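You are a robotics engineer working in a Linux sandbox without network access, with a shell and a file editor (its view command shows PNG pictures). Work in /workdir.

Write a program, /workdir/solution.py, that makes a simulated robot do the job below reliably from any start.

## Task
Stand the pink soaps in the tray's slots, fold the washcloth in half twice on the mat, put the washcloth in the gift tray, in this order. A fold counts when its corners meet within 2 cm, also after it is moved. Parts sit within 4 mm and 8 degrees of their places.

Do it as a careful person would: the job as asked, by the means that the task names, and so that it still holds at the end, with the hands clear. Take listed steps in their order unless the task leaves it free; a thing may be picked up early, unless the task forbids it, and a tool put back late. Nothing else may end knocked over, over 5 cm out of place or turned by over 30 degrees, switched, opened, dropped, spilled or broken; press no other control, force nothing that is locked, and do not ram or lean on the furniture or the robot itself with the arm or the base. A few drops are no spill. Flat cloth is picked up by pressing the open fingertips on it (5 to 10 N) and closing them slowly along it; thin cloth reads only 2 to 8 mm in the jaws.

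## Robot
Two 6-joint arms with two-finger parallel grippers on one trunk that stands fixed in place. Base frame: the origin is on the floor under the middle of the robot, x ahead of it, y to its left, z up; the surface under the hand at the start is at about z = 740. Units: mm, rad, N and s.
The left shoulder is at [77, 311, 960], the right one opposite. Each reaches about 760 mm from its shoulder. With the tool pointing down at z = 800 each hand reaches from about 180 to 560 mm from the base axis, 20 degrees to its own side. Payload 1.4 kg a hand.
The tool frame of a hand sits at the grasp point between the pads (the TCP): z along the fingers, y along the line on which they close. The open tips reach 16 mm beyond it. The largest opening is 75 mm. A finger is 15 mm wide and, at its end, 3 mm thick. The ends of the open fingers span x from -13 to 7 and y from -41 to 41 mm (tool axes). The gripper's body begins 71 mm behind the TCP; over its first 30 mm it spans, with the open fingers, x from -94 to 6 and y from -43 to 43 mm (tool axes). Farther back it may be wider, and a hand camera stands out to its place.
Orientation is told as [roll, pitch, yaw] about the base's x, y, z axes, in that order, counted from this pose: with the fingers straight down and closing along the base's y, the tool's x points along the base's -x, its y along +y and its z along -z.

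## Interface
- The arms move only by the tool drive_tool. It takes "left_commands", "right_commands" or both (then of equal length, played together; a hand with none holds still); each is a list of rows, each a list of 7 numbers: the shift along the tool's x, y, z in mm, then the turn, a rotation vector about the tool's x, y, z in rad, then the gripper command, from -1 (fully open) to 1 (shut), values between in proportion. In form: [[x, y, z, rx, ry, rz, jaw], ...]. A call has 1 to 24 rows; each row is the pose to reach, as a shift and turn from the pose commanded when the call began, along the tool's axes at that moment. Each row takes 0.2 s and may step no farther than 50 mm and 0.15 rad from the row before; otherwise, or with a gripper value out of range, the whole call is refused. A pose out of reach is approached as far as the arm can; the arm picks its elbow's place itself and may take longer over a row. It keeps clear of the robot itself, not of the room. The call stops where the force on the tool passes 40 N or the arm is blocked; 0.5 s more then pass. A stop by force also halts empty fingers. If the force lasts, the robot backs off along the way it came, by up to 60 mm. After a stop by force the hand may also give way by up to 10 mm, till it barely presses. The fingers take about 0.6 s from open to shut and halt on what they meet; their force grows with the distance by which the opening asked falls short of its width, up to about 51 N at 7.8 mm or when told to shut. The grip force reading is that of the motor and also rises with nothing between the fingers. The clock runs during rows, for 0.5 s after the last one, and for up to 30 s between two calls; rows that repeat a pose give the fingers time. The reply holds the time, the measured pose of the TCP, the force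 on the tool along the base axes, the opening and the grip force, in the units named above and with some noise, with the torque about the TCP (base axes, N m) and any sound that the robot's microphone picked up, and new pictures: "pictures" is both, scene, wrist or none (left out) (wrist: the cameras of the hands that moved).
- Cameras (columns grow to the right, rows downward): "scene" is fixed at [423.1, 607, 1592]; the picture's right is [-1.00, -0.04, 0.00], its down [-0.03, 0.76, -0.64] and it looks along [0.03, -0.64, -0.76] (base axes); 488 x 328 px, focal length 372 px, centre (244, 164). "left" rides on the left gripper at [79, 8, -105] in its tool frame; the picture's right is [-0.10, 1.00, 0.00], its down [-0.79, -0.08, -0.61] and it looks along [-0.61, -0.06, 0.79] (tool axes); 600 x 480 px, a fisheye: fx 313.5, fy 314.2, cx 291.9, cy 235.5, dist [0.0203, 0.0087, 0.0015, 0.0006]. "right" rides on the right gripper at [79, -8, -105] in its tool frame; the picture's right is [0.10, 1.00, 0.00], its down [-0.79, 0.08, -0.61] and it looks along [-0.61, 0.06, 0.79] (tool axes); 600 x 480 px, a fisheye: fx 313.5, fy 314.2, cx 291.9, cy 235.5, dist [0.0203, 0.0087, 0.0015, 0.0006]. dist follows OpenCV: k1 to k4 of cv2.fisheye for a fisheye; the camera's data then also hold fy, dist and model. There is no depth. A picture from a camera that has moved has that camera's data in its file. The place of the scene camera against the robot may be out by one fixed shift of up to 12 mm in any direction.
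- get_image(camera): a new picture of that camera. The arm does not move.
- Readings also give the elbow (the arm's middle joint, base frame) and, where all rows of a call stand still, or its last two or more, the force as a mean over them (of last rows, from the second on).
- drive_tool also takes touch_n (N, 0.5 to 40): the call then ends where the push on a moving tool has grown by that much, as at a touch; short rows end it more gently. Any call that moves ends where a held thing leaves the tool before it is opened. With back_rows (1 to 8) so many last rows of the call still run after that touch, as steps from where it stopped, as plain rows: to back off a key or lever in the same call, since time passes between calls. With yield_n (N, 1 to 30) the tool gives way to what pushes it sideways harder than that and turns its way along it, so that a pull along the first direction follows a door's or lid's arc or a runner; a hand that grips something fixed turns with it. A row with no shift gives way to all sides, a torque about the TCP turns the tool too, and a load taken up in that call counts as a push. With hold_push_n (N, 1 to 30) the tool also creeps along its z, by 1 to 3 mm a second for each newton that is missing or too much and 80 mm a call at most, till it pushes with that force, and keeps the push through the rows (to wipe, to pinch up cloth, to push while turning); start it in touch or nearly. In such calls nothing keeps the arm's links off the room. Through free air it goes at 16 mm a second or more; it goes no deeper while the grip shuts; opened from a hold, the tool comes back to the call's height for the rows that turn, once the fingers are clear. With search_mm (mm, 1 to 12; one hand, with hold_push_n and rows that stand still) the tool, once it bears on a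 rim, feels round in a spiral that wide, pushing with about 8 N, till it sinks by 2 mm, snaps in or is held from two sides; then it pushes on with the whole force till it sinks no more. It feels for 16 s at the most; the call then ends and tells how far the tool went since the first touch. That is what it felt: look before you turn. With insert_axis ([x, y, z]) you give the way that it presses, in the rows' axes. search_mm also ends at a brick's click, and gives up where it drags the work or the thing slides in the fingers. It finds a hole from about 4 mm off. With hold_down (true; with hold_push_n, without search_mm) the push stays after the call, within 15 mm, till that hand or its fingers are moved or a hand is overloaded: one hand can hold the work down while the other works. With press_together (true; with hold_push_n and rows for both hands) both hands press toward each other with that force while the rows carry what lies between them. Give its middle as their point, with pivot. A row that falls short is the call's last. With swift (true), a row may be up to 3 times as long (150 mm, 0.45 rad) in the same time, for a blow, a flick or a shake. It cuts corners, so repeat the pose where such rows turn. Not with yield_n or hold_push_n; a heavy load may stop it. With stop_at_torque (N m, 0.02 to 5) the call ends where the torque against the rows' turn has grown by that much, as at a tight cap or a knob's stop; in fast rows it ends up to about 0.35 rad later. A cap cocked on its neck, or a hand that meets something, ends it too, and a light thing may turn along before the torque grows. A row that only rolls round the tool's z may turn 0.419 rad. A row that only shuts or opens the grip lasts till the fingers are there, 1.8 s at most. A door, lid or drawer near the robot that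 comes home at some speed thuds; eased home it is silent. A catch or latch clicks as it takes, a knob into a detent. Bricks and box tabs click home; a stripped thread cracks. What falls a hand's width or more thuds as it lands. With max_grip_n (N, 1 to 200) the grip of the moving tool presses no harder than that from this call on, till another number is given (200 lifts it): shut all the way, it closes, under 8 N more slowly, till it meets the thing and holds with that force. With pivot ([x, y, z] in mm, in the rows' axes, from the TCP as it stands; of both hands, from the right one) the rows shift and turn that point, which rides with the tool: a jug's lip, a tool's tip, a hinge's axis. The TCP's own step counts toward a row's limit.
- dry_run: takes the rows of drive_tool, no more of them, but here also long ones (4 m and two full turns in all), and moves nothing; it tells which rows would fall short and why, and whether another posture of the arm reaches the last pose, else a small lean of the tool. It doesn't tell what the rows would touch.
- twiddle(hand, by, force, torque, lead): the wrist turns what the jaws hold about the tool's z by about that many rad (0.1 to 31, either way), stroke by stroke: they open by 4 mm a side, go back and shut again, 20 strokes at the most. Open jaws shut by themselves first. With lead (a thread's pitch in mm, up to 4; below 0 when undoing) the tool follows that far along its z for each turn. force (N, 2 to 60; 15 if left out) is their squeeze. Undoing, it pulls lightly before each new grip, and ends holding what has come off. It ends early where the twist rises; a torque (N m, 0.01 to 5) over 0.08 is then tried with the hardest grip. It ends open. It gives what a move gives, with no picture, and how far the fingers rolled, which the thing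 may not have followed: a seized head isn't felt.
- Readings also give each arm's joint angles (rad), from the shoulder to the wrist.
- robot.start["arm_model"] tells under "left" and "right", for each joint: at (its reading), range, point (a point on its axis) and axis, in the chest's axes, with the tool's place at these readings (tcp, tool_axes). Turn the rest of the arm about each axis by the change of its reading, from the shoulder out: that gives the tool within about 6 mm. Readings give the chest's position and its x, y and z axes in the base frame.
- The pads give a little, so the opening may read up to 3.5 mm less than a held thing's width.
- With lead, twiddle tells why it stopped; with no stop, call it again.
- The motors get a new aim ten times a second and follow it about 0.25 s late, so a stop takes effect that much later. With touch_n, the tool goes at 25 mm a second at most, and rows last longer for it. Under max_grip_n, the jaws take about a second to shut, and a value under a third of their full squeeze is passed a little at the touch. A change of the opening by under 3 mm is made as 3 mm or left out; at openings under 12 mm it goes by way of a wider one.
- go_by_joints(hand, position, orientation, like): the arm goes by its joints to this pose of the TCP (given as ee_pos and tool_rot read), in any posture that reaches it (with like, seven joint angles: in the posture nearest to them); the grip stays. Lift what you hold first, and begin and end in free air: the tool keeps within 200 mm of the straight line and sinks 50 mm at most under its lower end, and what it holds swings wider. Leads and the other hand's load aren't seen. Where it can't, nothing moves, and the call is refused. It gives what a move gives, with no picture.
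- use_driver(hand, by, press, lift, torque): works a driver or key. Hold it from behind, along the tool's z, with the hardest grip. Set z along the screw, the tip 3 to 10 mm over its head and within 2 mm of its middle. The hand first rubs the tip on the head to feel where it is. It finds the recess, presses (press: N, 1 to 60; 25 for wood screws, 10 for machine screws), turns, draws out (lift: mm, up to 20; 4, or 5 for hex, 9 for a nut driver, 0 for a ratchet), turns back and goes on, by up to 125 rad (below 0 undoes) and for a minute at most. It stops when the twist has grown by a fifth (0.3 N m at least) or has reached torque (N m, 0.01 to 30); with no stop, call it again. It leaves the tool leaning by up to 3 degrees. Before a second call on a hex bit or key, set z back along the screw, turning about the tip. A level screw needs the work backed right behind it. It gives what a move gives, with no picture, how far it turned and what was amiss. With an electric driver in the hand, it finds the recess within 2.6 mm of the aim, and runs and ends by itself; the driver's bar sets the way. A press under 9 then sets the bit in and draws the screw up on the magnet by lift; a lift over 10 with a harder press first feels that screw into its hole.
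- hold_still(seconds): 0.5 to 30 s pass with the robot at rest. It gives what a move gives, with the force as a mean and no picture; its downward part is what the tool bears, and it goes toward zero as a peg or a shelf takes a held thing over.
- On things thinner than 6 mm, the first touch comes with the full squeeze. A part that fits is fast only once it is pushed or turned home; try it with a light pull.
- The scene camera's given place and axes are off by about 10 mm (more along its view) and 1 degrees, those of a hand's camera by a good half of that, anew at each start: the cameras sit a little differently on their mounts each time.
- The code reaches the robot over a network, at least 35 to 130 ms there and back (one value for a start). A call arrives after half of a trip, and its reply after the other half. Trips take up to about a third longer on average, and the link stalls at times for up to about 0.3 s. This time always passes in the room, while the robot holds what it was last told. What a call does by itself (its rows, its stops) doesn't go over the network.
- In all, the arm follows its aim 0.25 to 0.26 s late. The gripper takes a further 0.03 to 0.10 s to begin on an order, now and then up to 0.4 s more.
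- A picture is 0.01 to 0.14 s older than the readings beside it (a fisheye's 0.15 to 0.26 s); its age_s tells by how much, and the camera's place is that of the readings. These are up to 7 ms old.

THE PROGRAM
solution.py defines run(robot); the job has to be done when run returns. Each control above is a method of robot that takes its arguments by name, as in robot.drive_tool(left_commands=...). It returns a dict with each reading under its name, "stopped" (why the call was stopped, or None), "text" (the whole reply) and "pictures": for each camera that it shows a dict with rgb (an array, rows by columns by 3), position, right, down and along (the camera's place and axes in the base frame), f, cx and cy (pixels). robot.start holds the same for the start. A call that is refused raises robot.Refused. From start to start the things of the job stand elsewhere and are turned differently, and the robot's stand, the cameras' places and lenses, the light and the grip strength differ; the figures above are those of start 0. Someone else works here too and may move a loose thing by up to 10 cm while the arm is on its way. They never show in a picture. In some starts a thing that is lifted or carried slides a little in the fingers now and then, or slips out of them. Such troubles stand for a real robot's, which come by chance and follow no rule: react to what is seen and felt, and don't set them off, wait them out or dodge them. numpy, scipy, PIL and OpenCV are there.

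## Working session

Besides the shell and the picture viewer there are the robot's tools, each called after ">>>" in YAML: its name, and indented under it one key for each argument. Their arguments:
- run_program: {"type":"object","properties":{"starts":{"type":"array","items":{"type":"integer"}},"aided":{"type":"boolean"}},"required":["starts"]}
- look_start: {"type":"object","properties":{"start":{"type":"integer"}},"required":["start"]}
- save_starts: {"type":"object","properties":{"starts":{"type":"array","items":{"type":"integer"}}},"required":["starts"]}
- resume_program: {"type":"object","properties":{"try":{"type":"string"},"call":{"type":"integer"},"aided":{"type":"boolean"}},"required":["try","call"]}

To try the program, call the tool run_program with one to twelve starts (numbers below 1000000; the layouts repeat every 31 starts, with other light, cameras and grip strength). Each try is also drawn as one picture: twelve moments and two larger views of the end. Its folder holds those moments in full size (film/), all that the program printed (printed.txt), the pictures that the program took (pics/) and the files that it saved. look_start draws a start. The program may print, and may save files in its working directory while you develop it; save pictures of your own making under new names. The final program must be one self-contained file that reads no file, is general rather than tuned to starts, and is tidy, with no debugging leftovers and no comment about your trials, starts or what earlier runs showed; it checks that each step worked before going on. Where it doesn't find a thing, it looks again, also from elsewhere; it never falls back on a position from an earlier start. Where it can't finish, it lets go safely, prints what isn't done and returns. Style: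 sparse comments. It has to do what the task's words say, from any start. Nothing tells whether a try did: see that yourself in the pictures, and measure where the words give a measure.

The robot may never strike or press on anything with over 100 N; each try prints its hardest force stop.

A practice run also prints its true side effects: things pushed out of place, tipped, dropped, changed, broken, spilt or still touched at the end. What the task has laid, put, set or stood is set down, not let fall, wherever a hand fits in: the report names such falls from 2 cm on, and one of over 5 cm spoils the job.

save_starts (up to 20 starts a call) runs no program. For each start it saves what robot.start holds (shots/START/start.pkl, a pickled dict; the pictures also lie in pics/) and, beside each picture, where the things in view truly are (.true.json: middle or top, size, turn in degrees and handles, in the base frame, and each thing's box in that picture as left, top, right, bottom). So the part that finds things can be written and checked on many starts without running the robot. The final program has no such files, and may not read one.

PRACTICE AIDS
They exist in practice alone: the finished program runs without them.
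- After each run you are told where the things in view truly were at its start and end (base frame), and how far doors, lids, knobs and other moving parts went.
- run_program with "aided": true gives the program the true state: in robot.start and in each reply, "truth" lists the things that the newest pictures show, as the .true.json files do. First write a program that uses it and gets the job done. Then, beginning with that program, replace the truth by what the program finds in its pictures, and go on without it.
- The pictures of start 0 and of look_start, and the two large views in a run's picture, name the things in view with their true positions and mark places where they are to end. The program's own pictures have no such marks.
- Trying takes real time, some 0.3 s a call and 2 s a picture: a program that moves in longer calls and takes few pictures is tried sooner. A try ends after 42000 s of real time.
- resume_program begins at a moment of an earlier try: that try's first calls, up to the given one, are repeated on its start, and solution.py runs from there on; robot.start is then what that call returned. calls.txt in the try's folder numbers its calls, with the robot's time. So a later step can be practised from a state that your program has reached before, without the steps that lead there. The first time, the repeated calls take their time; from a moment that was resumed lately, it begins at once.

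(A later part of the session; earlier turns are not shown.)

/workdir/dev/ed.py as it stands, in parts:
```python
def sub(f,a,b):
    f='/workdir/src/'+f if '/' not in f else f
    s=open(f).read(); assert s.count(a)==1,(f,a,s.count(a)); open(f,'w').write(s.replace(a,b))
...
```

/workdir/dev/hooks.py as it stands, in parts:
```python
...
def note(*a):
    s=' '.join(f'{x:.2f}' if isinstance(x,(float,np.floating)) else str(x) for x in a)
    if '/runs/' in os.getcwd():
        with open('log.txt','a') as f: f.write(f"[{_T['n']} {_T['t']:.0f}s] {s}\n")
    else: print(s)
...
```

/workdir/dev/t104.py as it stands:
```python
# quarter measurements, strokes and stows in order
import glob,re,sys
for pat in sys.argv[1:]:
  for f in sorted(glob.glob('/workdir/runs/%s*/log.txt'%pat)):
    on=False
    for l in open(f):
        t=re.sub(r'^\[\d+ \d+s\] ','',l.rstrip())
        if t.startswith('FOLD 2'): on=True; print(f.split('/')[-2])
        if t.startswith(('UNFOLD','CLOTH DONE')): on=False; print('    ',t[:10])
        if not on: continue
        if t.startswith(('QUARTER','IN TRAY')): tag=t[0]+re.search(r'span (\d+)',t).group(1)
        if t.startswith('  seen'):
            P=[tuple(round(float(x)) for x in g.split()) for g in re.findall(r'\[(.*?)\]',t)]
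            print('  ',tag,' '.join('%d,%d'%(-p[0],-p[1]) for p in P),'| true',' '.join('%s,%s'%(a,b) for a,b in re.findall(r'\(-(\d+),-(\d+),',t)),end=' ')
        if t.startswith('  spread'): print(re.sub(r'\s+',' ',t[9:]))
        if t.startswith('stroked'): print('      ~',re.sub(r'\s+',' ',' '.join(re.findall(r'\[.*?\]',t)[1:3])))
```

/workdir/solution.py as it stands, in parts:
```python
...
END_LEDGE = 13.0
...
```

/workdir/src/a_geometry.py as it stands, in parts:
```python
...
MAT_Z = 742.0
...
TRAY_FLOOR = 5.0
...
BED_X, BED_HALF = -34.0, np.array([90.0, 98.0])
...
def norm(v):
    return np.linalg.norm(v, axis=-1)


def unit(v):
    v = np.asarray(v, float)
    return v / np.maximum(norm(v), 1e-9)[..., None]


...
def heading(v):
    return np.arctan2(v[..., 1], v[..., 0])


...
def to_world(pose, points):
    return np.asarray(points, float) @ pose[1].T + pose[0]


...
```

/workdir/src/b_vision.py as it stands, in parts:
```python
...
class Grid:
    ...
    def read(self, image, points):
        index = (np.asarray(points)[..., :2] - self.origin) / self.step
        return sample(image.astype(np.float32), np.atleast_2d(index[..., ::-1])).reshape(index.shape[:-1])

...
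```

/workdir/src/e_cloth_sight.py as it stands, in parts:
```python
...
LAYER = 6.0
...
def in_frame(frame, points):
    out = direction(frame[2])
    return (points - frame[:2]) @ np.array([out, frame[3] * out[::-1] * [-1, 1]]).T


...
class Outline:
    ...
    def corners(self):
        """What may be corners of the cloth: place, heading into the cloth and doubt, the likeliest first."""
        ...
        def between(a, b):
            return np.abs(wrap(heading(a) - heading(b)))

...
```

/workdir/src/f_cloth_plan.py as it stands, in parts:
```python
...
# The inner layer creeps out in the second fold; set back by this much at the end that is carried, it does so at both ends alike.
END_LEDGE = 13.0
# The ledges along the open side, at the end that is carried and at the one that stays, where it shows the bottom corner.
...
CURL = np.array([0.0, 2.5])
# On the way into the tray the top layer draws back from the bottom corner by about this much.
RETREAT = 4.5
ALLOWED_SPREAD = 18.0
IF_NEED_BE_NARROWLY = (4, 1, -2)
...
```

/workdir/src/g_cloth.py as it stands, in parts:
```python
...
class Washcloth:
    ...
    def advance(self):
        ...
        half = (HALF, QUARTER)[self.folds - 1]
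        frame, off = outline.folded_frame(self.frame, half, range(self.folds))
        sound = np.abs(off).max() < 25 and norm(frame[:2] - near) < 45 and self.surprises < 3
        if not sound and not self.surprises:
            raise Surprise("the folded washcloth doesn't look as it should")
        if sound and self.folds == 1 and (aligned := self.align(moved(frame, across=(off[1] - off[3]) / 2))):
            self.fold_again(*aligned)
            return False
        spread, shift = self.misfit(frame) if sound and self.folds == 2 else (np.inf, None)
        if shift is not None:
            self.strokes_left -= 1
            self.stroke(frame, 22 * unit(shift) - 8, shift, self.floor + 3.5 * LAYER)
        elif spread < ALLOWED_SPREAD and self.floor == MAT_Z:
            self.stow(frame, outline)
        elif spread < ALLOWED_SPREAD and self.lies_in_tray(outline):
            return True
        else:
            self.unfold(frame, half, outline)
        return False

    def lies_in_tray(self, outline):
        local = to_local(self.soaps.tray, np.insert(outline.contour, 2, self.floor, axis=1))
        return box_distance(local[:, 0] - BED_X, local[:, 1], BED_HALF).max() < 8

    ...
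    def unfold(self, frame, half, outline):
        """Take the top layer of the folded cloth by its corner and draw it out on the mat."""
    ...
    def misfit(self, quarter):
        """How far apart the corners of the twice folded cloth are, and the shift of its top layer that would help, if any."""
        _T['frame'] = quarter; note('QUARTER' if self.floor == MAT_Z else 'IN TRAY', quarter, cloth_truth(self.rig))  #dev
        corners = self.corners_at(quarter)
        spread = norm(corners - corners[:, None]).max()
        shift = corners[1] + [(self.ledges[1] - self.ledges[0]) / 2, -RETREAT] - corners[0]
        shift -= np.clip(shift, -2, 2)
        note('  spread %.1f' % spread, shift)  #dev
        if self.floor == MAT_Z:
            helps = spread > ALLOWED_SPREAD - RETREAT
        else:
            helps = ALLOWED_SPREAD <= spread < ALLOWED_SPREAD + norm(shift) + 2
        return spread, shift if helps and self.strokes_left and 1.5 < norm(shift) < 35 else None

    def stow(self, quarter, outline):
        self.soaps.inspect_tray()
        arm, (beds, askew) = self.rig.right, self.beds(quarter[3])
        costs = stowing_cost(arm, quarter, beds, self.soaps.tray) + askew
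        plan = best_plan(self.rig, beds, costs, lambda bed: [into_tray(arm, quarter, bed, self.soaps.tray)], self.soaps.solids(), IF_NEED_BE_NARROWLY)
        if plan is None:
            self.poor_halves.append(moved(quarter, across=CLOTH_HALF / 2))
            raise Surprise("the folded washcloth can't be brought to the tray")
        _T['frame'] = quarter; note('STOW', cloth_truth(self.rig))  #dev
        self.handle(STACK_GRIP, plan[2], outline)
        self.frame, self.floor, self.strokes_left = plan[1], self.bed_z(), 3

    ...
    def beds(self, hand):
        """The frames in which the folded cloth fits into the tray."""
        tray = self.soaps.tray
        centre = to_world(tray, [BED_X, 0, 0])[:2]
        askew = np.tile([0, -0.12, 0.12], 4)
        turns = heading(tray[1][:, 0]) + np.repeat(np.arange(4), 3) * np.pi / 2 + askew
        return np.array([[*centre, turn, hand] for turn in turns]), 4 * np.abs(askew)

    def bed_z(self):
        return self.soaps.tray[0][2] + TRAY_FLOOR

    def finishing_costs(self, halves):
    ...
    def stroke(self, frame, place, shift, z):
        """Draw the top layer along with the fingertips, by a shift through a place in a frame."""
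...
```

```bash
cd /workdir && cp -r src old/src_1035 && python3 - <<'EOF'
exec(open('dev/ed.py').read())
sub('src/g_cloth.py','''        spread, shift = self.misfit(frame) if sound and self.folds == 2 else (np.inf, None)
        if shift is not None:
            self.strokes_left -= 1
            self.stroke(frame, 22 * unit(shift) - 8, shift, self.floor + 3.5 * LAYER)
        elif spread < ALLOWED_SPREAD and self.floor == MAT_Z:
            self.stow(frame, outline)
        elif spread < ALLOWED_SPREAD and self.lies_in_tray(outline):
            return True
        else:
            self.unfold(frame, half, outline)
        return False
''','''        spread, shift = self.misfit(frame) if sound and self.folds == 2 else (np.inf, np.zeros(2))
        neat, on_mat, top = spread < ALLOWED_SPREAD, self.floor == MAT_Z, self.floor + 3.5 * LAYER
        if on_mat and self.strokes_left and 1.5 + max(ALLOWED_SPREAD - spread, 0) < norm(shift) < 35:
            self.strokes_left -= 1
            self.stroke(frame, 22 * unit(shift) - 8, shift, top)
        elif neat and on_mat:
            self.stow(frame, outline)
        elif neat and self.lies_in_tray(outline):
            return True
        elif neat and self.strokes_left:
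            # On the smooth wood a stroke slides the whole stack.
            self.strokes_left -= 1
            self.stroke(frame, np.zeros(2), 0.6 * in_frame(frame, self.bed_centre()), top)
        else:
            self.unfold(frame, half, outline)
        return False
''')
between('src/g_cloth.py','''        shift = corners[1] + [(self.ledges[1]''','''    def stow(self''','''        shift = corners[1] + [(self.ledges[1] - self.ledges[0]) / 2, TOP_SHORT] - corners[0]
        note('  spread %.1f' % norm(corners - corners[:, None]).max(), shift)  #dev
        return norm(corners - corners[:, None]).max(), shift - np.clip(shift, [-3, -2], [3, 2])

''')
sub('src/g_cloth.py','''        spread = norm(corners - corners[:, None]).max()
        shift = corners[1]''','''        shift = corners[1]''')
sub('src/g_cloth.py','and the shift of its top layer that would help, if any."""','and the shift of its top layer that would help."""')
sub('src/g_cloth.py','''        tray = self.soaps.tray
        centre = to_world(tray, [BED_X, 0, 0])[:2]
        askew = np.tile([0, -0.12, 0.12], 4)
        turns = heading(tray[1][:, 0]) + np.repeat(np.arange(4), 3) * np.pi / 2 + askew
        return np.array([[*centre, turn, hand] for turn in turns]), 4 * np.abs(askew)

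    def bed_z(self):
        return self.soaps.tray[0][2] + TRAY_FLOOR
''','''        askew = np.tile([0, -0.12, 0.12], 4)
        turns = heading(self.soaps.tray[1][:, 0]) + np.repeat(np.arange(4), 3) * np.pi / 2 + askew
        return np.array([[*self.bed_centre(), turn, hand] for turn in turns]), 4 * np.abs(askew)

    def bed_centre(self):
        return to_world(self.soaps.tray, [BED_X, 0, 0])[:2]
''')
sub('src/g_cloth.py','plan[1], self.bed_z(), 3','plan[1], self.soaps.tray[0][2] + TRAY_FLOOR, 3')
sub('src/f_cloth_plan.py','''# On the way into the tray the top layer draws back from the bottom corner by about this much.
RETREAT = 4.5
''','''# The top corner is best left a little short of the bottom one, which can't be seen in the tray.
TOP_SHORT = 1.5
''')
sub('src/f_cloth_plan.py','END_LEDGE = 13.0','END_LEDGE = 14.5')
EOF
cat dev/ed.py; grep -n "def misfit" -A12 src/g_cloth.py; grep -n "bed_z\|RETREAT" src/*.py; python3 dev/build.py dev; cat src/e_cloth_sight.py
```

```text
def sub(f,a,b):
    f='/workdir/src/'+f if '/' not in f else f
    s=open(f).read(); assert s.count(a)==1,(f,a,s.count(a)); open(f,'w').write(s.replace(a,b))
def between(f,a,b,new):
    f='/workdir/src/'+f if '/' not in f else f
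    s=open(f).read(); assert s.count(a)==1,(f,a,s.count(a)); i=s.index(a); j=s.index(b,i+len(a)); open(f,'w').write(s[:i]+new+s[j:])
210:    def misfit(self, quarter):
211-        """How far apart the corners of the twice folded cloth are, and the shift of its top layer that would help."""
212-        _T['frame'] = quarter; note('QUARTER' if self.floor == MAT_Z else 'IN TRAY', quarter, cloth_truth(self.rig))  #dev
213-        corners = self.corners_at(quarter)
214-        shift = corners[1] + [(self.ledges[1] - self.ledges[0]) / 2, TOP_SHORT] - corners[0]
215-        note('  spread %.1f' % norm(corners - corners[:, None]).max(), shift)  #dev
216-        return norm(corners - corners[:, None]).max(), shift - np.clip(shift, [-3, -2], [3, 2])
217-
218-    def stow(self, quarter, outline):
219-        self.soaps.inspect_tray()
220-        arm, (beds, askew) = self.rig.right, self.beds(quarter[3])
221-        costs = stowing_cost(arm, quarter, beds, self.soaps.tray) + askew
222-        plan = best_plan(self.rig, beds, costs, lambda bed: [into_tray(arm, quarter, bed, self.soaps.tray)], self.soaps.solids(), IF_NEED_BE_NARROWLY)
# ---------------------------------------------------------------- seeing the cloth
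# A frame of the cloth is [x, y, heading, hand]; hand is 1, or -1 where its y axis is mirrored.
# A stop of the fingers is [x, y, z, the heading along which they close].

CLOTH_HALF = 137.75
FLAT, HALF, QUARTER = CLOTH_HALF * np.array([[1, 1], [0.5, 1], [0.5, 0.5]])
LAYER = 6.0
HEM = 1.0


def placed(frames, stops, z=MAT_Z):
    """Stops that are given in the cloth's frame, in the base frame; for one frame or many."""
    x, y, turn, hand = np.moveaxis(np.asarray(frames, float), -1, 0)[..., None]
    a, b, height, closing = np.asarray(stops, float).T
    c, s = np.cos(turn), np.sin(turn)
    return np.stack(np.broadcast_arrays(x + c * a - s * hand * b, y + s * a + c * hand * b, z + height, turn + hand * closing), -1)


def spots(frame, xy, z):
    """Points that are given in the cloth's frame, in the base frame."""
    xy = np.asarray(xy, float)
    return placed(frame, np.pad(xy.reshape(-1, 2), ((0, 0), (0, 2))), z)[:, :3].reshape(*xy.shape[:-1], 3)


def moved(frames, along=0.0, across=0.0, turn=0.0, hand=1):
    """Frames shifted along their own axes, turned and mirrored."""
    stop = placed(frames, [[along, across, 0, turn]])[..., 0, :]
    return np.stack([stop[..., 0], stop[..., 1], stop[..., 3], np.asarray(frames)[..., 3] * hand], -1)


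def in_frame(frame, points):
    out = direction(frame[2])
    return (points - frame[:2]) @ np.array([out, frame[3] * out[::-1] * [-1, 1]]).T


def likeness(frames, others):
    """For each frame, how many of the others are about the same."""
    return sum(np.exp(-(norm(frames[:, :2] - other[:2]) / 45) ** 2 - (wrap(frames[:, 2] - other[2]) / 0.3) ** 2) for other in others)


def rim(half, step=8.0, inset=10.0):
    """Stops round a rectangle, heading out of it; and for each the side that it is on."""
    stops = []
    for side in range(4):
        out, reach, span = direction(side * np.pi / 2), half[side % 2], half[1 - side % 2] - inset
        stops += [[*(reach * out + t * out[::-1] * [-1, 1]), 0, side * np.pi / 2] for t in np.linspace(-span, span, int(2 * span / step) + 1)]
    return np.array(stops), np.round(np.array(stops)[:, 3] / (np.pi / 2)).astype(int)


def edges_across(view, points):
    """For strips of points that run out of the cloth: the index at which its top layer ends, and at which all of it does."""
    seen = ndimage.minimum_filter1d(view.look_up(view.open, points).min(-1) > 0.9, 13)
    cloth = view.look_up(view.yellow(), points).mean(-1) > 0.5
    slope = ndimage.gaussian_filter1d(view.look_up(np.log(view.grey + 2), points).mean(-1), 2.0, order=1)
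    sharp = np.abs(slope - ndimage.median_filter(slope, (1, 41))) * seen
    peaks = (sharp > max(0.007, 7 * np.median(sharp))) & (sharp == ndimage.maximum_filter1d(sharp, 9))
    found = np.full((len(points), 2), np.nan)
    for ends, rims, inside, visible in zip(found, peaks, cloth, seen):
        outer = np.argmax(~inside & visible) - 4
        if outer > 20 and visible[outer - 20:outer].all():
            ends[:] = min([*np.nonzero(rims)[0], outer]), outer
    return found


def line_start(along, across):
    """Where the straight line begins that most of these points lie on."""
    known = np.isfinite(across)
    if known.mean() < 0.5:
        raise Surprise("a corner of the washcloth can't be made out")
    slopes = np.linspace(-0.25, 0.25, 51)[:, None]
    starts = across[known] - slopes * along[known]
    middles = np.median(starts, axis=1, keepdims=True)
    return middles[np.argmin(np.minimum(np.abs(starts - middles), 1.5).mean(1) + 2 * np.abs(slopes[:, 0])), 0]


def corner_layers(view, frame, corner, z):
    """From a view straight down on a corner of the cloth: where in the frame its top layer ends, and where all layers do."""
    out, across = np.sign(corner), np.arange(-48, 30, 0.25)
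    top, outer = np.array(corner, float), np.array(corner, float)
    for first in (30, 9):
        along = first + np.arange(0, 40, 4.0)
        for k in (0, 1):
            inward = along[:, None, None] + np.arange(-4, 4.1, 0.5)
            strips = np.broadcast_arrays(corner[k] + out[k] * across[:, None], top[1 - k] - out[1 - k] * inward)[::1 - 2 * k]
            ends = across[0] + 0.25 * edges_across(view, spots(frame, np.stack(strips, -1), z))
            top[k], outer[k] = (corner[k] + out[k] * (line_start(along, end) - HEM) for end in ends.T)
    return top, outer


def edge_end(view, frame, corner, z, k):
    """Follow the outline along the edge that faces the frame's axis k toward a corner: where does it first turn off?"""
    out, steps = np.sign(corner), np.arange(-45, 35, 0.25)
    strips = np.broadcast_arrays(steps, steps[:, None])[::1 - 2 * k]
    points = spots(frame, corner + out * np.stack(strips, -1), z)
    labels = ndimage.label(cv2.morphologyEx(np.uint8(view.look_up(view.yellow(), points) > 0.5), cv2.MORPH_OPEN, disc(3)))[0]
    cloth = (labels == labels[0, 0]) & (labels > 0)
    if not cloth.any() or cloth[-1].any() or cloth[:, -1].any():
        raise Surprise("a corner of the washcloth can't be made out")
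    reach = np.where(cloth, steps, -99).max(1)
    score = ndimage.uniform_filter1d(reach, 5) + 0.7 * steps
    last = score[:np.argmax(np.maximum.accumulate(score) - score > 0.8) + 1].argmax()
    return corner + out * (np.array([reach[max(last - 8, 0)], steps[last] + 1])[::1 - 2 * k] - HEM)


class Outline:
    """The cloth as seen from above in some views, at the height of its edges."""

    def __init__(self, views, near, z):
        self.grid, self.z = Grid(near, np.array([320, 320]), 1.25), z
        points = self.grid.points(z)
        seen = np.array([view.look_up(view.open, points) for view in views]) > 0.99
        share = np.where(seen, [view.look_up(view.yellow(), points) for view in views], 1).min(0) * seen.any(0)
        labels, count = ndimage.label(cv2.morphologyEx((share > 0.5).astype(np.uint8), cv2.MORPH_OPEN, disc(2)))
        if count == 0:
            raise Surprise("the washcloth was not found")
        self.mask = ndimage.binary_fill_holes(labels == np.bincount(labels.ravel())[1:].argmax() + 1)
        self.depth = ndimage.distance_transform_edt(self.mask) * self.grid.step
        self.area = self.mask.sum() * self.grid.step ** 2
        self.centre = self.grid.xy[self.mask].mean(0)
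        contour = max(cv2.findContours(self.mask.astype(np.uint8), cv2.RETR_EXTERNAL, cv2.CHAIN_APPROX_NONE)[0], key=len)[:, 0, ::-1]
        self.whole = ndimage.minimum_filter(seen.any(0), 7, mode="constant")[tuple(contour.T)].mean() > 0.99
        contour = ndimage.gaussian_filter1d(self.grid.place(contour), 1.5, axis=0, mode="wrap")
        length = np.r_[0, np.cumsum(norm(np.diff(contour, axis=0)))]
        self.contour = np.array([np.interp(np.arange(0, length[-1]), length, axis) for axis in contour.T]).T

    def beyond(self, stops, reach=30.0):
        """How far beyond each stop, along its heading, the cloth ends."""
        steps = np.arange(0.25 - reach, reach, 0.5)[:, None]
        return 0.5 * self.grid.read(self.mask, stops[:, None, :2] + steps * direction(stops[:, 3])[:, None]).sum(1) - reach

    def fit(self, frame, stops):
        """The frame in which the stops lie on the outline, and how far that is from each."""
        slopes = np.c_[direction(stops[:, 3]), stops[:, 0] * np.sin(stops[:, 3]) - stops[:, 1] * np.cos(stops[:, 3])]
        for scale in (20, 10, 5, 3, 2, 2):
            miss = self.beyond(placed(frame, stops))
            weights = 1 / np.sqrt(1 + (miss / scale) ** 2)
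            frame = moved(frame, *np.linalg.lstsq(slopes * weights[:, None], miss * weights, rcond=1e-4)[0])
        return frame, self.beyond(placed(frame, stops))

    def extremes(self):
        """The four points of the outline that span the most."""
        hull = cv2.convexHull(self.contour[::3].astype(np.float32))[:, 0]
        spans = hull - hull[:, None]
        areas = spans[:, :, None, 0] * spans[:, None, :, 1] - spans[:, :, None, 1] * spans[:, None, :, 0]
        i, j = np.unravel_index(np.ptp(areas, axis=2).argmax(), areas.shape[:2])
        return hull[[i, j, areas[i, j].argmax(), areas[i, j].argmin()]]

    def flat_frame(self, guess):
        """The frame of a cloth that lies about as guessed; None unless it is smooth all round."""
        frame, miss = self.fit(np.r_[self.centre, guess[2:]], rim(FLAT, 4, 14)[0])
        miss = ndimage.median_filter(miss, 7, mode="wrap")
        note('  flat?', frame, np.percentile(miss, [0, 4, 50, 96, 100]))  #dev
        return frame if miss.min() > -7 and miss.max() < 9 else None

    def folded_frame(self, guess, half, creases):
        """The frame of a folded cloth that lies about as guessed, laid along its creases; and how far each side is off."""
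        stops, side = rim(half, 5, 22)
        frame = np.r_[self.centre, guess[2:]]
        for _ in range(2):
            frame = self.fit(frame, stops[np.isin(side, creases)])[0]
            miss = self.beyond(placed(frame, stops))
            off = np.array([np.median(miss[side == k]) for k in range(4)])
        note('  folded?', frame, off, [np.percentile(miss[side == k], [5, 95]).round().tolist() for k in range(4)])  #dev
        return frame, off

    def corners(self):
        """What may be corners of the cloth: place, heading into the cloth and doubt, the likeliest first."""
        def chord(first, last):
            return np.roll(self.contour, -last, axis=0) - np.roll(self.contour, -first, axis=0)

        def between(a, b):
            return np.abs(wrap(heading(a) - heading(b)))

        ahead, behind = unit(chord(6, 26)), unit(chord(-6, -26))
        inward = unit(ahead + behind)
        obtuse, blunt = between(ahead, behind) - np.pi / 2, np.abs(between(chord(0, 9), chord(0, -9)) - between(ahead, behind))
        askew = np.minimum(np.abs(between(chord(6, 100), chord(-6, -100)) - np.pi / 2), 0.5)
        doubt = 0.3 * obtuse + 2.5 * np.maximum(obtuse, 0) + blunt + 2.5 * askew
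        doubt += 1.5 * np.minimum(norm(self.contour[:, None] - self.extremes()).min(1) / 30, 1)
        doubt[self.grid.read(self.depth, self.contour + 25 * inward) < 8] = np.inf
        best = np.nonzero((doubt == ndimage.minimum_filter1d(doubt, 61, mode="wrap")) & (doubt < 4.5))[0]
        return [(at_height(self.contour[i], MAT_Z), heading(inward[i]), doubt[i]) for i in best[np.argsort(doubt[best])]]

    def agrees_with(self, view):
        """Whether a later view shows the cloth in the same place."""
        points = self.grid.points(self.z)
        there = (self.depth > 8) & view.sees(points)
        return there.sum() < 300 or view.look_up(np.maximum(view.yellow(), 1 - view.lit), points)[there].mean() > 0.93
```

```bash
cd /workdir
grep -c "#dev" solution.py
```

```text
74
```

>>> run_program:
  starts: [189,200,208,197,192]
  aided: true

```text
start 189: the program ran to its end; ended at 1390 s after 748 calls; force stops 0; side effects: none; picture: runs/097_start189/film.png
truly, at the start (base frame, mm): gift tray middle [546.0, -293.0, 756.0], turned 122.0 degrees; guest soap middle [399.0, 190.0, 767.0], turned -114.0 degrees; guest soap middle [522.0, 168.0, 767.0], turned 6.0 degrees; guest soap middle [677.0, 191.0, 767.0], turned -10.0 degrees; guest soap middle [602.0, 160.0, 767.0], turned 48.0 degrees; washcloth middle [441.0, -27.0, 760.0], its own corners [[454.0, -25.0, 745.0], [529.0, -109.0, 745.0], [321.0, -20.0, 745.0], [446.0, 112.0, 746.0]], 40% lying open; mat top [488.0, -40.0, 742.0], turned -90.0 degrees; gift tray top [564.0, -321.0, 746.0], turned 122.0 degrees; brown mailer right front ear middle [369.0, 433.0, 741.0], turned to -0.0 degrees (shut 90.0, open 0.0); brown mailer front wall middle [368.0, 540.0, 741.0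], turned to 0.0 degrees (shut 90.0, open 0.0); brown mailer right outer wall middle [447.0, 424.0, 741.0], turned to -0.0 degrees (shut 90.0, open 0.0); brown mailer right wall top middle [447.0, 393.0, 741.0], turned to -0.0 degrees (shut 90.0, open 0.0); brown mailer middle [447.0, 540.0, 741.0], turned -90.0 degrees; brown mailer right inner wall middle [447.0, 363.0, 741.0], turned to -0.0 degrees (shut 90.0, open 0.0); brown mailer left front ear middle [369.0, 647.0, 741.0], turned to -0.0 degrees (shut 90.0, open 0.0); banded soap bar middle [448.0, 270.0, 755.0], turned -4.0 degrees
truly, at the end (base frame, mm): gift tray middle [546.0, -293.0, 756.0], turned 122.0 degrees; guest soap middle [560.0, -175.0, 774.0], turned 122.0 degrees; guest soap middle [517.0, -201.0, 774.0], turned 122.0 degrees; guest soap middle [433.0, -254.0, 774.0], turned 122.0 degrees; guest soap middle [475.0, -227.0, 774.0], turned -58.0 degrees; washcloth middle [561.0, -328.0, 759.0], its own corners [[468.0, -323.0, 749.0], [472.0, -309.0, 759.0], [473.0, -310.0, 765.0], [474.0, -313.0, 770.0]], 26% lying open; mat top [488.0, -40.0, 742.0], turned -90.0 degrees; gift tray top [564.0, -322.0, 746.0], turned 122.0 degrees; brown mailer right front ear middle [369.0, 433.0, 741.0], turned to -0.0 degrees (shut 90.0, open 0.0); brown mailer front wall middle [368.0, 540.0, 741.0], turned to 0.0 degrees (shut 90.0, open 0.0); brown mailer right wall top middle [447.0, 393.0, 741.0], turned to -0.0 degrees (shut 90.0, open 0.0); brown mailer right inner wall middle [447.0, 363.0, 741.0], turned to -0.0 degrees (shut 90.0, open 0.0); brown mailer right outer wall middle [447.0, 424.0, 741.0], turned to -0.0 degrees (shut 90.0, open 0.0); banded soap bar middle [448.0, 270.0, 755.0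], turned -4.0 degrees; brown mailer middle [447.0, 540.0, 741.0], turned -90.0 degrees; brown mailer right back ear middle [525.0, 433.0, 741.0], turned to 0.0 degrees (shut 90.0, open 0.0)
truly, parts that move: brown mailer right front ear turns from 90 (shut) to 0 (open) degrees: -0 at the start, -0 to -0 on the way, -0 at the end; brown mailer front wall turns from 90 (shut) to 0 (open) degrees: 0 at the start, 0 to 0 on the way, 0 at the end; brown mailer right outer wall turns from 90 (shut) to 0 (open) degrees: -0 at the start, -0 to -0 on the way, -0 at the end; brown mailer right wall top turns from 90 (shut) to 0 (open) degrees: -0 at the start, -0 to -0 on the way, -0 at the end; brown mailer right inner wall turns from 90 (shut) to 0 (open) degrees: -0 at the start, -0 to -0 on the way, -0 at the end; brown mailer left front ear turns from 90 (shut) to 0 (open) degrees: -0 at the start, -0 to -0 on the way, -0 at the end; brown mailer right back ear turns from 90 (shut) to 0 (open) degrees: 0 at the start, 0 to 0 on the way, 0 at the end; brown mailer right lid wing turns from 90 (shut) to 0 (open) degrees: 0 at the start, 0 to 0 on the way, 0 at the end
Done.

start 200: the program ran to its end; ended at 1914 s after 1021 calls; force stops 0; side effects: none; picture: runs/097_start200/film.png
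truly, at the start (base frame, mm): gift tray middle [474.0, -243.0, 756.0], turned 121.0 degrees; guest soap middle [268.0, 230.0, 767.0], turned -87.0 degrees; guest soap middle [425.0, 219.0, 767.0], turned 175.0 degrees; guest soap middle [623.0, 161.0, 767.0], turned 36.0 degrees; guest soap middle [257.0, 311.0, 767.0], turned 106.0 degrees; washcloth middle [341.0, 23.0, 760.0], its own corners [[354.0, 25.0, 745.0], [429.0, -59.0, 745.0], [221.0, 30.0, 745.0], [346.0, 162.0, 746.0]], 40% lying open; mat top [388.0, 10.0, 742.0], turned -90.0 degrees; gift tray top [491.0, -272.0, 746.0], turned 121.0 degrees; banded soap bar middle [348.0, 320.0, 755.0], turned -4.0 degrees; brown mailer right inner wall middle [347.0, 413.0, 741.0], turned to -0.0 degrees (shut 90.0, open 0.0); brown mailer right wall top middle [347.0, 443.0, 741.0], turned to -0.0 degrees (shut 90.0, open 0.0); brown mailer right outer wall middle [347.0, 474.0, 741.0], turned to -0.0 degrees (shut 90.0, open 0.0); brown mailer right front ear middle [270.0, 483.0, 741.0], turned to -0.0 degrees (shut 90.0, open 0.0); brown mailer right back ear middle [425.0, 483.0, 741.0], turned to 0.0 degrees (shut 90.0, open 0.0); brown mailer right lid wing middle [504.0, 493.0, 741.0], turned to 0.0 degrees (shut 90.0, open 0.0); brown mailer middle [347.0, 590.0, 741.0], turned -90.0 degrees
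truly, at the end (base frame, mm): gift tray middle [474.0, -243.0, 756.0], turned 121.0 degrees; guest soap middle [488.0, -124.0, 774.0], turned 121.0 degrees; guest soap middle [445.0, -150.0, 774.0], turned 121.0 degrees; guest soap middle [360.0, -202.0, 774.0], turned -59.0 degrees; guest soap middle [404.0, -177.0, 774.0], turned 121.0 degrees; washcloth middle [546.0, 119.0, 759.0], its own corners [[578.0, 236.0, 743.0], [553.0, 248.0, 745.0], [467.0, 50.0, 745.0], [473.0, 42.0, 752.0]], 25% lying open; mat top [388.0, 10.0, 742.0], turned -90.0 degrees; gift tray top [491.0, -272.0, 746.0], turned 121.0 degrees; brown mailer right front ear middle [270.0, 483.0, 741.0], turned to -0.0 degrees (shut 90.0, open 0.0); brown mailer right inner wall middle [347.0, 413.0, 741.0], turned to -0.0 degrees (shut 90.0, open 0.0); banded soap bar middle [359.0, 319.0, 755.0], turned 2.0 degrees; brown mailer right wall top middle [347.0, 443.0, 741.0], turned to -0.0 degrees (shut 90.0, open 0.0); brown mailer right outer wall middle [347.0, 474.0, 741.0], turned to -0.0 degrees (shut 90.0, open 0.0); brown mailer right back ear middle [425.0, 483.0, 741.0], turned to 0.0 degrees (shut 90.0, open 0.0); brown mailer front wall middle [269.0, 590.0, 741.0], turned to 0.0 degrees (shut 90.0, open 0.0); brown mailer middle [347.0, 590.0, 741.0], turned -90.0 degrees
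truly, parts that move: brown mailer right inner wall turns from 90 (shut) to 0 (open) degrees: -0 at the start, -0 to -0 on the way, -0 at the end; brown mailer right wall top turns from 90 (shut) to 0 (open) degrees: -0 at the start, -0 to -0 on the way, -0 at the end; brown mailer right outer wall turns from 90 (shut) to 0 (open) degrees: -0 at the start, -0 to -0 on the way, -0 at the end; brown mailer right front ear turns from 90 (shut) to 0 (open) degrees: -0 at the start, -0 to -0 on the way, -0 at the end; brown mailer right back ear turns from 90 (shut) to 0 (open) degrees: 0 at the start, 0 to 0 on the way, 0 at the end; brown mailer right lid wing turns from 90 (shut) to 0 (open) degrees: 0 at the start, 0 to 0 on the way, 0 at the end; brown mailer front wall turns from 90 (shut) to 0 (open) degrees: 0 at the start, 0 to 0 on the way, 0 at the end; brown mailer back wall turns from 90 (shut) to 0 (open) degrees: -0 at the start, -0 to -0 on the way, -0 at the end
Not done: folding the washcloth, laying it in the tray (time limit).

start 208: the program ran to its end; ended at 1862 s after 941 calls; force stops 0; side effects: none; picture: runs/097_start208/film.png
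truly, at the start (base frame, mm): gift tray middle [221.0, -486.0, 756.0], turned 27.0 degrees; guest soap middle [474.0, -22.0, 767.0], turned 71.0 degrees; guest soap middle [676.0, -321.0, 767.0], turned -75.0 degrees; guest soap middle [581.0, -170.0, 767.0], turned -1.0 degrees; guest soap middle [640.0, -245.0, 767.0], turned 120.0 degrees; washcloth middle [390.0, -260.0, 762.0], its own corners [[401.0, -266.0, 745.0], [390.0, -381.0, 745.0], [308.0, -175.0, 745.0], [490.0, -159.0, 747.0]], 37% lying open; mat top [387.0, -303.0, 742.0], turned -135.0 degrees; gift tray top [191.0, -502.0, 746.0], turned 27.0 degrees
truly, at the end (base frame, mm): gift tray middle [221.0, -487.0, 756.0], turned 27.0 degrees; guest soap middle [338.0, -511.0, 774.0], turned 27.0 degrees; guest soap middle [272.0, -378.0, 774.0], turned 26.0 degrees; guest soap middle [316.0, -468.0, 774.0], turned 27.0 degrees; guest soap middle [293.0, -422.0, 774.0], turned 26.0 degrees; washcloth middle [537.0, -272.0, 747.0], its own corners [[530.0, -177.0, 757.0], [414.0, -130.0, 745.0], [418.0, -409.0, 745.0], [673.0, -394.0, 768.0]], 78% lying open; mat top [387.0, -303.0, 742.0], turned -135.0 degrees; gift tray top [191.0, -502.0, 746.0], turned 27.0 degrees
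truly, parts that move: brown mailer right inner wall turns from 90 (shut) to 0 (open) degrees: -0 at the start, -0 to -0 on the way, -0 at the end; brown mailer right wall top turns from 90 (shut) to 0 (open) degrees: -0 at the start, -0 to -0 on the way, -0 at the end; brown mailer right front ear turns from 90 (shut) to 0 (open) degrees: -0 at the start, -0 to -0 on the way, -0 at the end; brown mailer right outer wall turns from 90 (shut) to 0 (open) degrees: -0 at the start, -0 to -0 on the way, -0 at the end; brown mailer right back ear turns from 90 (shut) to 0 (open) degrees: 0 at the start, 0 to 0 on the way, 0 at the end; brown mailer front wall turns from 90 (shut) to 0 (open) degrees: 0 at the start, 0 to 0 on the way, 0 at the end; brown mailer right lid wing turns from 90 (shut) to 0 (open) degrees: 0 at the start, 0 to 0 on the way, 0 at the end; brown mailer back wall turns from 90 (shut) to 0 (open) degrees: -0 at the start, -0 to -0 on the way, -0 at the end
Not done: folding the washcloth, laying it in the tray (time limit).

start 197: the program ran to its end; ended at 941 s after 509 calls; force stops 0; side effects: none; picture: runs/097_start197/film.png
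truly, at the start (base frame, mm): gift tray middle [612.0, -166.0, 756.0], turned -74.0 degrees; guest soap middle [252.0, 233.0, 767.0], turned -66.0 degrees; guest soap middle [455.0, 305.0, 767.0], turned 58.0 degrees; guest soap middle [523.0, 196.0, 767.0], turned 149.0 degrees; guest soap middle [418.0, 197.0, 767.0], turned -84.0 degrees; washcloth middle [341.0, -27.0, 760.0], its own corners [[354.0, -25.0, 745.0], [429.0, -109.0, 745.0], [221.0, -20.0, 745.0], [346.0, 112.0, 746.0]], 40% lying open; mat top [388.0, -40.0, 742.0], turned -90.0 degrees; gift tray top [602.0, -133.0, 747.0], turned -74.0 degrees; banded soap bar middle [348.0, 270.0, 755.0], turned -4.0 degrees; brown mailer right inner wall middle [347.0, 363.0, 741.0], turned to -0.0 degrees (shut 90.0, open 0.0); brown mailer right wall top middle [347.0, 393.0, 741.0], turned to -0.0 degrees (shut 90.0, open 0.0); brown mailer right outer wall middle [347.0, 424.0, 741.0], turned to -0.0 degrees (shut 90.0, open 0.0); brown mailer right front ear middle [270.0, 433.0, 741.0], turned to -0.0 degrees (shut 90.0, open 0.0); brown mailer right back ear middle [425.0, 433.0, 741.0], turned to 0.0 degrees (shut 90.0, open 0.0); brown mailer right lid wing middle [504.0, 443.0, 741.0], turned to 0.0 degrees (shut 90.0, open 0.0); brown mailer middle [347.0, 540.0, 741.0], turned -90.0 degrees
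truly, at the end (base frame, mm): gift tray middle [611.0, -166.0, 756.0], turned -74.0 degrees; guest soap middle [564.0, -276.0, 774.0], turned 105.0 degrees; guest soap middle [612.0, -263.0, 773.0], turned -74.0 degrees; guest soap middle [709.0, -235.0, 772.0], turned 106.0 degrees; guest soap middle [661.0, -248.0, 773.0], turned -75.0 degrees; washcloth middle [604.0, -137.0, 759.0], its own corners [[534.0, -83.0, 768.0], [537.0, -82.0, 773.0], [528.0, -81.0, 750.0], [539.0, -68.0, 757.0]], 26% lying open; mat top [388.0, -40.0, 742.0], turned -90.0 degrees; gift tray top [602.0, -133.0, 747.0], turned -74.0 degrees; brown mailer right front ear middle [270.0, 433.0, 741.0], turned to -0.0 degrees (shut 90.0, open 0.0); brown mailer right wall top middle [347.0, 393.0, 741.0], turned to -0.0 degrees (shut 90.0, open 0.0); brown mailer right inner wall middle [347.0, 363.0, 741.0], turned to -0.0 degrees (shut 90.0, open 0.0); brown mailer right outer wall middle [347.0, 424.0, 741.0], turned to -0.0 degrees (shut 90.0, open 0.0); banded soap bar middle [348.0, 270.0, 755.0], turned -4.0 degrees; brown mailer front wall middle [269.0, 540.0, 741.0], turned to 0.0 degrees (shut 90.0, open 0.0); brown mailer middle [347.0, 540.0, 741.0], turned -90.0 degrees; brown mailer right back ear middle [425.0, 433.0, 741.0], turned to 0.0 degrees (shut 90.0, open 0.0)
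truly, parts that move: brown mailer right inner wall turns from 90 (shut) to 0 (open) degrees: -0 at the start, -0 to -0 on the way, -0 at the end; brown mailer right wall top turns from 90 (shut) to 0 (open) degrees: -0 at the start, -0 to -0 on the way, -0 at the end; brown mailer right outer wall turns from 90 (shut) to 0 (open) degrees: -0 at the start, -0 to -0 on the way, -0 at the end; brown mailer right front ear turns from 90 (shut) to 0 (open) degrees: -0 at the start, -0 to -0 on the way, -0 at the end; brown mailer right back ear turns from 90 (shut) to 0 (open) degrees: 0 at the start, 0 to 0 on the way, 0 at the end; brown mailer right lid wing turns from 90 (shut) to 0 (open) degrees: 0 at the start, 0 to 0 on the way, 0 at the end; brown mailer front wall turns from 90 (shut) to 0 (open) degrees: 0 at the start, 0 to 0 on the way, 0 at the end; brown mailer back wall turns from 90 (shut) to 0 (open) degrees: -0 at the start, -0 to -0 on the way, -0 at the end
Done.

start 192: the program ran to its end; ended at 918 s after 500 calls; force stops 0; side effects: none; picture: runs/097_start192/film.png
truly, at the start (base frame, mm): gift tray middle [581.0, -365.0, 756.0], turned 66.0 degrees; guest soap middle [482.0, 109.0, 767.0], turned 68.0 degrees; guest soap middle [573.0, 238.0, 767.0], turned -119.0 degrees; guest soap middle [352.0, 141.0, 767.0], turned 149.0 degrees; guest soap middle [605.0, 128.0, 767.0], turned 61.0 degrees; washcloth middle [441.0, -77.0, 760.0], its own corners [[454.0, -75.0, 745.0], [529.0, -159.0, 745.0], [321.0, -70.0, 745.0], [446.0, 62.0, 746.0]], 40% lying open; mat top [488.0, -90.0, 742.0], turned -90.0 degrees; gift tray top [567.0, -397.0, 746.0], turned 66.0 degrees; brown mailer right front ear middle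 [370.0, 383.0, 741.0], turned to -0.0 degrees (shut 90.0, open 0.0); brown mailer front wall middle [369.0, 490.0, 741.0], turned to 0.0 degrees (shut 90.0, open 0.0); brown mailer middle [447.0, 490.0, 741.0], turned -90.0 degrees; brown mailer right outer wall middle [447.0, 374.0, 741.0], turned to -0.0 degrees (shut 90.0, open 0.0); brown mailer left front ear middle [370.0, 597.0, 741.0], turned to -0.0 degrees (shut 90.0, open 0.0); brown mailer right wall top middle [447.0, 343.0, 741.0], turned to -0.0 degrees (shut 90.0, open 0.0); brown mailer right inner wall middle [447.0, 313.0, 741.0], turned to -0.0 degrees (shut 90.0, open 0.0); brown mailer left outer wall middle [447.0, 606.0, 741.0], turned to -0.0 degrees (shut 90.0, open 0.0)
truly, at the end (base frame, mm): gift tray middle [581.0, -365.0, 756.0], turned 66.0 degrees; guest soap middle [641.0, -289.0, 774.0], turned -114.0 degrees; guest soap middle [595.0, -269.0, 774.0], turned 66.0 degrees; guest soap middle [687.0, -310.0, 774.0], turned 66.0 degrees; guest soap middle [549.0, -249.0, 774.0], turned 67.0 degrees; washcloth middle [564.0, -402.0, 759.0], its own corners [[513.0, -326.0, 757.0], [511.0, -324.0, 763.0], [506.0, -337.0, 772.0], [511.0, -326.0, 752.0]], 25% lying open; mat top [488.0, -90.0, 742.0], turned -90.0 degrees; gift tray top [567.0, -397.0, 746.0], turned 66.0 degrees; brown mailer right front ear middle [370.0, 383.0, 741.0], turned to -0.0 degrees (shut 90.0, open 0.0); brown mailer front wall middle [369.0, 490.0, 741.0], turned to 0.0 degrees (shut 90.0, open 0.0); brown mailer right outer wall middle [447.0, 374.0, 741.0], turned to -0.0 degrees (shut 90.0, open 0.0); brown mailer right wall top middle [447.0, 343.0, 741.0], turned to -0.0 degrees (shut 90.0, open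 0.0); brown mailer right inner wall middle [447.0, 313.0, 741.0], turned to -0.0 degrees (shut 90.0, open 0.0); brown mailer middle [447.0, 490.0, 741.0], turned -90.0 degrees; brown mailer left front ear middle [370.0, 597.0, 741.0], turned to -0.0 degrees (shut 90.0, open 0.0); banded soap bar middle [448.0, 220.0, 755.0], turned -4.0 degrees
truly, parts that move: brown mailer right front ear turns from 90 (shut) to 0 (open) degrees: -0 at the start, -0 to -0 on the way, -0 at the end; brown mailer front wall turns from 90 (shut) to 0 (open) degrees: 0 at the start, 0 to 0 on the way, 0 at the end; brown mailer right outer wall turns from 90 (shut) to 0 (open) degrees: -0 at the start, -0 to -0 on the way, -0 at the end; brown mailer left front ear turns from 90 (shut) to 0 (open) degrees: -0 at the start, -0 to -0 on the way, -0 at the end; brown mailer right wall top turns from 90 (shut) to 0 (open) degrees: -0 at the start, -0 to -0 on the way, -0 at the end; brown mailer right inner wall turns from 90 (shut) to 0 (open) degrees: -0 at the start, -0 to -0 on the way, -0 at the end; brown mailer left outer wall turns from 90 (shut) to 0 (open) degrees: -0 at the start, -0 to -0 on the way, -0 at the end; brown mailer right back ear turns from 90 (shut) to 0 (open) degrees: 0 at the start, 0 to 0 on the way, 0 at the end
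Done.
```

```bash
cd /workdir; python3 dev/sum.py 097; python3 dev/t104.py 097;  python3 dev/t105.py 097
```

```text
097_189 soaps@196/368s Sx3 F1@282 ~x3 F2 Q12 (13.8) stow12@416 T21 (23.2) UNFOLD@440 D S p ~ S F1@562 ! ~x5 F2 Q16 (10.8) stow16@714 T15 (13.6) DONE 15 z[7, 17, 23, 28]
097_192 soaps@222/424s Sx2 F1@284 ~x6 F2 Q12 (16.0) stow12@467 T14 (17.3) DONE 14 z[10, 15, 21, 30]
097_197 soaps@183/364s S p ~ S D p ~ S F1@324 ~x3 F2 Q18 (20.1) ~ Q16 (17.0) stow16@474 T17 (16.4) DONE 17 z[8, 15, 26, 31]
097_200 ! <a soap slipped out of the fingers> soaps@204/404s Sx2 F1@265 ~x7 UNFOLD@418 Sx2 F1@490 ~ F2 Q23 (35.7) ~ Q23 (27.2) ~ Q13 (17.1) ~ Q13 (14.7) stow13@651 T20 (23.4) UNFOLD@675 S p ~ Sx2 F1@791 ~ F2 Q14 (15.1) stow14@888 T16 (19.1) UNFOLD@913 Sx2 p ~ S TROUBLE time limit
097_208 soaps@168/318s S D p ~ Dx3 S <the washcloth is no longer where it wa> S F1@345 ~x3 F2 Q16 (17.5) stow16@456 T22 (21.4) UNFOLD@480 D S F1@551 ! ~x3 F2 Q16 (18.3) UNFOLD@655 ! Sx2 p ~ S p ~ S p ~ D S JAMMED 2. D p ~ S TROUBLE time limit
097_start189
   Q12 70,58 70,60 70,72 72,71 72,72 | true 69,62 70,70 68,67 69,58 13.8 [ 0.53 -0.32]
   I21 64,50 65,61 65,73 71,67 65,73 | true 69,68 65,74 63,62 64,53 23.2 [-1.01 -9.75]
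     UNFOLD
097_start189
   Q16 70,63 70,63 65,73 69,64 66,73 | true 72,59 63,73 65,72 67,64 10.8 [1.85 1.17]
   I15 68,59 70,56 66,65 77,58 66,65 | true 77,59 65,68 65,67 66,64 13.6 [-0.25 4.42]
     CLOTH DONE
097_start192
   Q12 62,62 64,60 59,75 64,75 64,75 | true 64,64 59,75 62,73 60,63 16.0 [2.02 3.23]
   I14 72,55 71,56 65,71 73,57 69,71 | true 67,69 65,69 68,71 71,58 17.3 [5.8 0.34]
     CLOTH DONE
097_start197
   Q18 70,58 71,64 64,78 74,64 66,78 | true 73,64 65,77 71,60 69,60 20.1 [ 4.04 -4.37]
      ~ [ 5. -10.] [ 0.38 -0.85]
   Q16 69,61 72,62 65,76 74,62 66,76 | true 74,62 66,75 71,62 67,63 17.0 [1.82 0.98]
   I17 68,56 70,57 64,72 75,60 64,72 | true 79,61 67,73 73,58 70,59 16.4 [2.08 0.37]
     CLOTH DONE
     UNFOLD
097_start200
   Q23 65,44 65,53 60,79 62,79 62,79 | true 68,56 63,68 65,79 61,64 35.7 [ 3.67 -7.49]
      ~ [ 2. -14.] [-0.05 -0.88]
   Q23 66,68 68,50 63,76 69,76 68,76 | true 70,52 66,64 69,76 67,70 27.2 [ 2.42 19.5 ]
      ~ [ 0. 26.] [-0.97 0.57]
   Q13 64,62 66,59 62,75 64,75 65,75 | true 69,62 63,68 66,75 65,64 17.1 [1.65 4.49]
      ~ [ 0. 11.] [-1.55 1.41]
   Q13 62,62 64,66 60,76 63,77 63,76 | true 67,69 61,75 63,77 62,64 14.7 [ 1.6 -2.19]
   I20 72,51 70,62 66,73 69,73 68,73 | true 67,71 64,73 67,73 72,55 23.4 [ 5.73 -10.33]
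     UNFOLD
097_start200
   Q14 61,65 62,65 56,79 65,67 59,79 | true 65,65 59,78 66,66 61,66 15.1 [4.03 2.13]
   I16 68,47 71,52 65,66 72,66 72,66 | true 69,68 59,67 70,57 64,52 19.1 [ 2.83 -3.13]
     UNFOLD
097_start208
   Q16 58,63 63,67 60,80 64,70 59,80 | true 63,69 59,78 64,65 61,63 17.5 [-1.83 -2.33]
   I22 69,49 66,56 63,70 69,60 63,70 | true 63,68 62,73 68,63 70,53 21.4 [ 5.91 -5.59]
     UNFOLD
097_start208
   Q16 67,58 67,62 63,76 69,62 61,76 | true 66,64 62,76 69,61 66,60 18.3 [ 4.14 -1.76]
     UNFOLD
097_start189 [13.  8.  9.  8. -4.  1. -1.  0.]
        stow [ 5.   0.   0.   0.   6.5  4.5 -4.5 -4.5]
097_start189 [12. 13.  8. 14.  5. -9. -7. -5.]
        stow [ 4.  1. -1. -2.  5.  0.  0.  5.]
097_start192 [17. 10. 10. 11. -1. -5. -2. -4.]
        stow [-3.  0.  0.  5.  9. -2.  2. -1.]
097_start197 [12. 14.  0. 13. -4. -8. -2. -4.]
        stow [ 3.5 -0.5  0.5  1.5  2.   1.  -1.  -1. ]
097_start200 [18. 12. 15. 12.  8. -5. -3. -7.]
        stow [-3.5 -0.5  0.5  6.5  5.   1.  -1.  -6. ]
097_start200 [16. 14.  0. 13.  1. -6.  1. -4.]
        stow [ 2. -2.  2.  1. 13. -1.  1. -4.]
097_start208 [16. 12.  2.  9. -6. -4.  1. -2.]
        stow [-3.5 -0.5  0.5  5.5  2.5 -1.5  1.5 -6.5]
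097_start208 [15. 13.  1. 12. -4. -4.  3.  0.]
ledge carried, stay | a b T-B | x: L2 L3 T1
[14.9 12.   5.6 11.5 -0.6 -5.  -1.2 -3.2]
[2.1 1.9 5.3 1.9 4.6 2.8 2.9 2.3]
stow x B L2 L3 T1, y B L2 L3 T1
[ 0.6 -0.4  0.4  2.5  6.1  0.3 -0.3 -2.6]
[3.5 0.8 0.8 3.  3.6 2.  2.  3.7]
```

```bash
cd /workdir && grep -n "BED_\|TRAY_" src/b_vision.py | head; grep "IN TRAY\|led (\|STOW\|plan \[" runs/097_start189/log.txt | cut -c1-150 | sed -n 9,16p; grep "IN TRAY" runs/097_start{208,200,197,192}/log.txt | cut -c1-120; sed -n 425,440p runs/097_start189/calls.txt | cut -c1-100; cat exp/e42.py; ls ck | head -30
```

```text
177:    points, along, out = level_outline([0, 0, TRAY_HEIGHT], TRAY_HALF, 5)
179:    slots = [(*level_outline([SLOT_X, y, TRAY_HEIGHT], SLOT_HALF, 3), is_slot_edge) for i, y in enumerate(SLOT_YS) if i not in filled]
371:        wood, top = view.wood(), grid.points(TABLE_Z + TRAY_HEIGHT)
382:        d = box_distance(x, y, TRAY_HALF)
[307 592s] led (3.4, array([-5.66, -0.3 ,  1.57])) (4.2, array([-5.16, -0.25,  2.76])) C (-145,76,1) (-145,-199,5) (-118,-210,9) (-152,63,11) span 287
[390 726s] led (6.8, array([ 0.67, -1.94,  1.5 ])) C (-69,-138,1) (-36,-64,43) (-67,-108,53) (-68,-146,9) span 88
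[415 772s]   plan [ 566.03 -322.62    6.84   -1.  ] cost 1.52 0.27 4 [('right', [[-6.0, 30.0], [32.0, 30.0]])]
[416 772s] STOW C (-69,-62,1) (-69,-58,21) (-68,-67,14) (-70,-70,8) span 12
[427 791s] led (8.4, array([-1.34, -1.08,  5.89])) C (116,382,7) (130,389,26) (124,382,21) (115,375,15) span 20
[437 801s] IN TRAY [ 563.53 -328.44    6.85   -1.  ] C (-69,-68,7) (-64,-53,25) (-63,-62,21) (-65,-74,15) span 21
[440 806s]   plan [509.32  19.95   2.88   1.     1.  ] cost 2.51 0.78 4 [('right', [[32.0, 10.0], [45.0, 52.0]])]
[452 831s] led (9.5, array([ 6.81, -2.25,  8.05])) C (158,-322,3) (6,-440,26) (23,-444,10) (42,-444,2) span 192
runs/097_start208/log.txt:[477 932s] IN TRAY [ 185.22 -504.51    5.19   -1.  ] C (-62,-73,15) (-68,-63,18) (-70,-53,31) 
runs/097_start200/log.txt:[672 1199s] IN TRAY [ 504.5  -282.31    3.57    1.  ] C (-72,-55,25) (-67,-73,18) (-64,-73,13)
runs/097_start200/log.txt:[910 1645s] IN TRAY [ 498.24 -278.45    3.65    1.  ] C (-69,-68,8) (-59,-67,14) (-70,-57,20) 
runs/097_start197/log.txt:[497 924s] IN TRAY [ 613.28 -134.19    0.1    -1.  ] C (-73,-58,26) (-70,-59,31) (-79,-61,8) (
runs/097_start192/log.txt:[488 898s] IN TRAY [ 568.65 -404.43    6.14   -1.  ] C (-65,-69,15) (-68,-71,21) (-71,-58,30) 
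425 787.2 s drive_tool
426 790.9 s drive_tool
427 790.9 s get_image
428 793.5 s drive_tool
429 793.6 s get_image
430 795.6 s drive_tool
431 795.6 s get_image
432 798.7 s drive_tool
433 798.8 s get_image
434 801.0 s drive_tool
435 801.1 s get_image
436 801.3 s get_image
437 801.5 s get_image
438 805.7 s drive_tool
439 805.8 s get_image
440 805.9 s get_image
def run(robot):
    rig,w=resumed(robot)
    try:
        w.run(); note('CLOTH DONE',cloth_truth(rig))
    except Trouble as t: note('TROUBLE',t)
cal_106.5_429.9_1645.1.pkl
cal_1178.4_465.3_1679.5.pkl
cal_324.0_583.0_1618.2.pkl
cal_423.1_607.0_1592.0.pkl
cal_445.3_726.8_1489.8.pkl
cal_468.6_681.6_1346.9.pkl
cal_469.5_674.2_1356.7.pkl
cal_533.2_849.5_1330.3.pkl
cal_601.9_589.8_1574.4.pkl
cal_635.7_711.0_1433.5.pkl
cal_638.7_725.5_1443.7.pkl
cal_651.8_580.6_1569.5.pkl
cal_653.7_688.3_1503.4.pkl
cal_679.7_765.0_1400.0.pkl
cal_781.6_381.2_1448.8.pkl
cal_781.8_404.4_1646.9.pkl
cal_784.8_674.7_1776.8.pkl
cal_796.8_469.4_1346.0.pkl
cal_809.2_1020.9_1554.0.pkl
errors.pkl
gaps.npz
tour12.pkl
tour15.pkl
tour4.pkl
tray_1167.7_448.6_1679.3.pkl
tray_327.6_591.2_1615.5.pkl
tray_414.9_608.6_1581.9.pkl
tray_482.2_645.3_1351.1.pkl
tray_552.6_850.1_1337.6.pkl
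tray_593.3_586.6_1574.5.pkl
```

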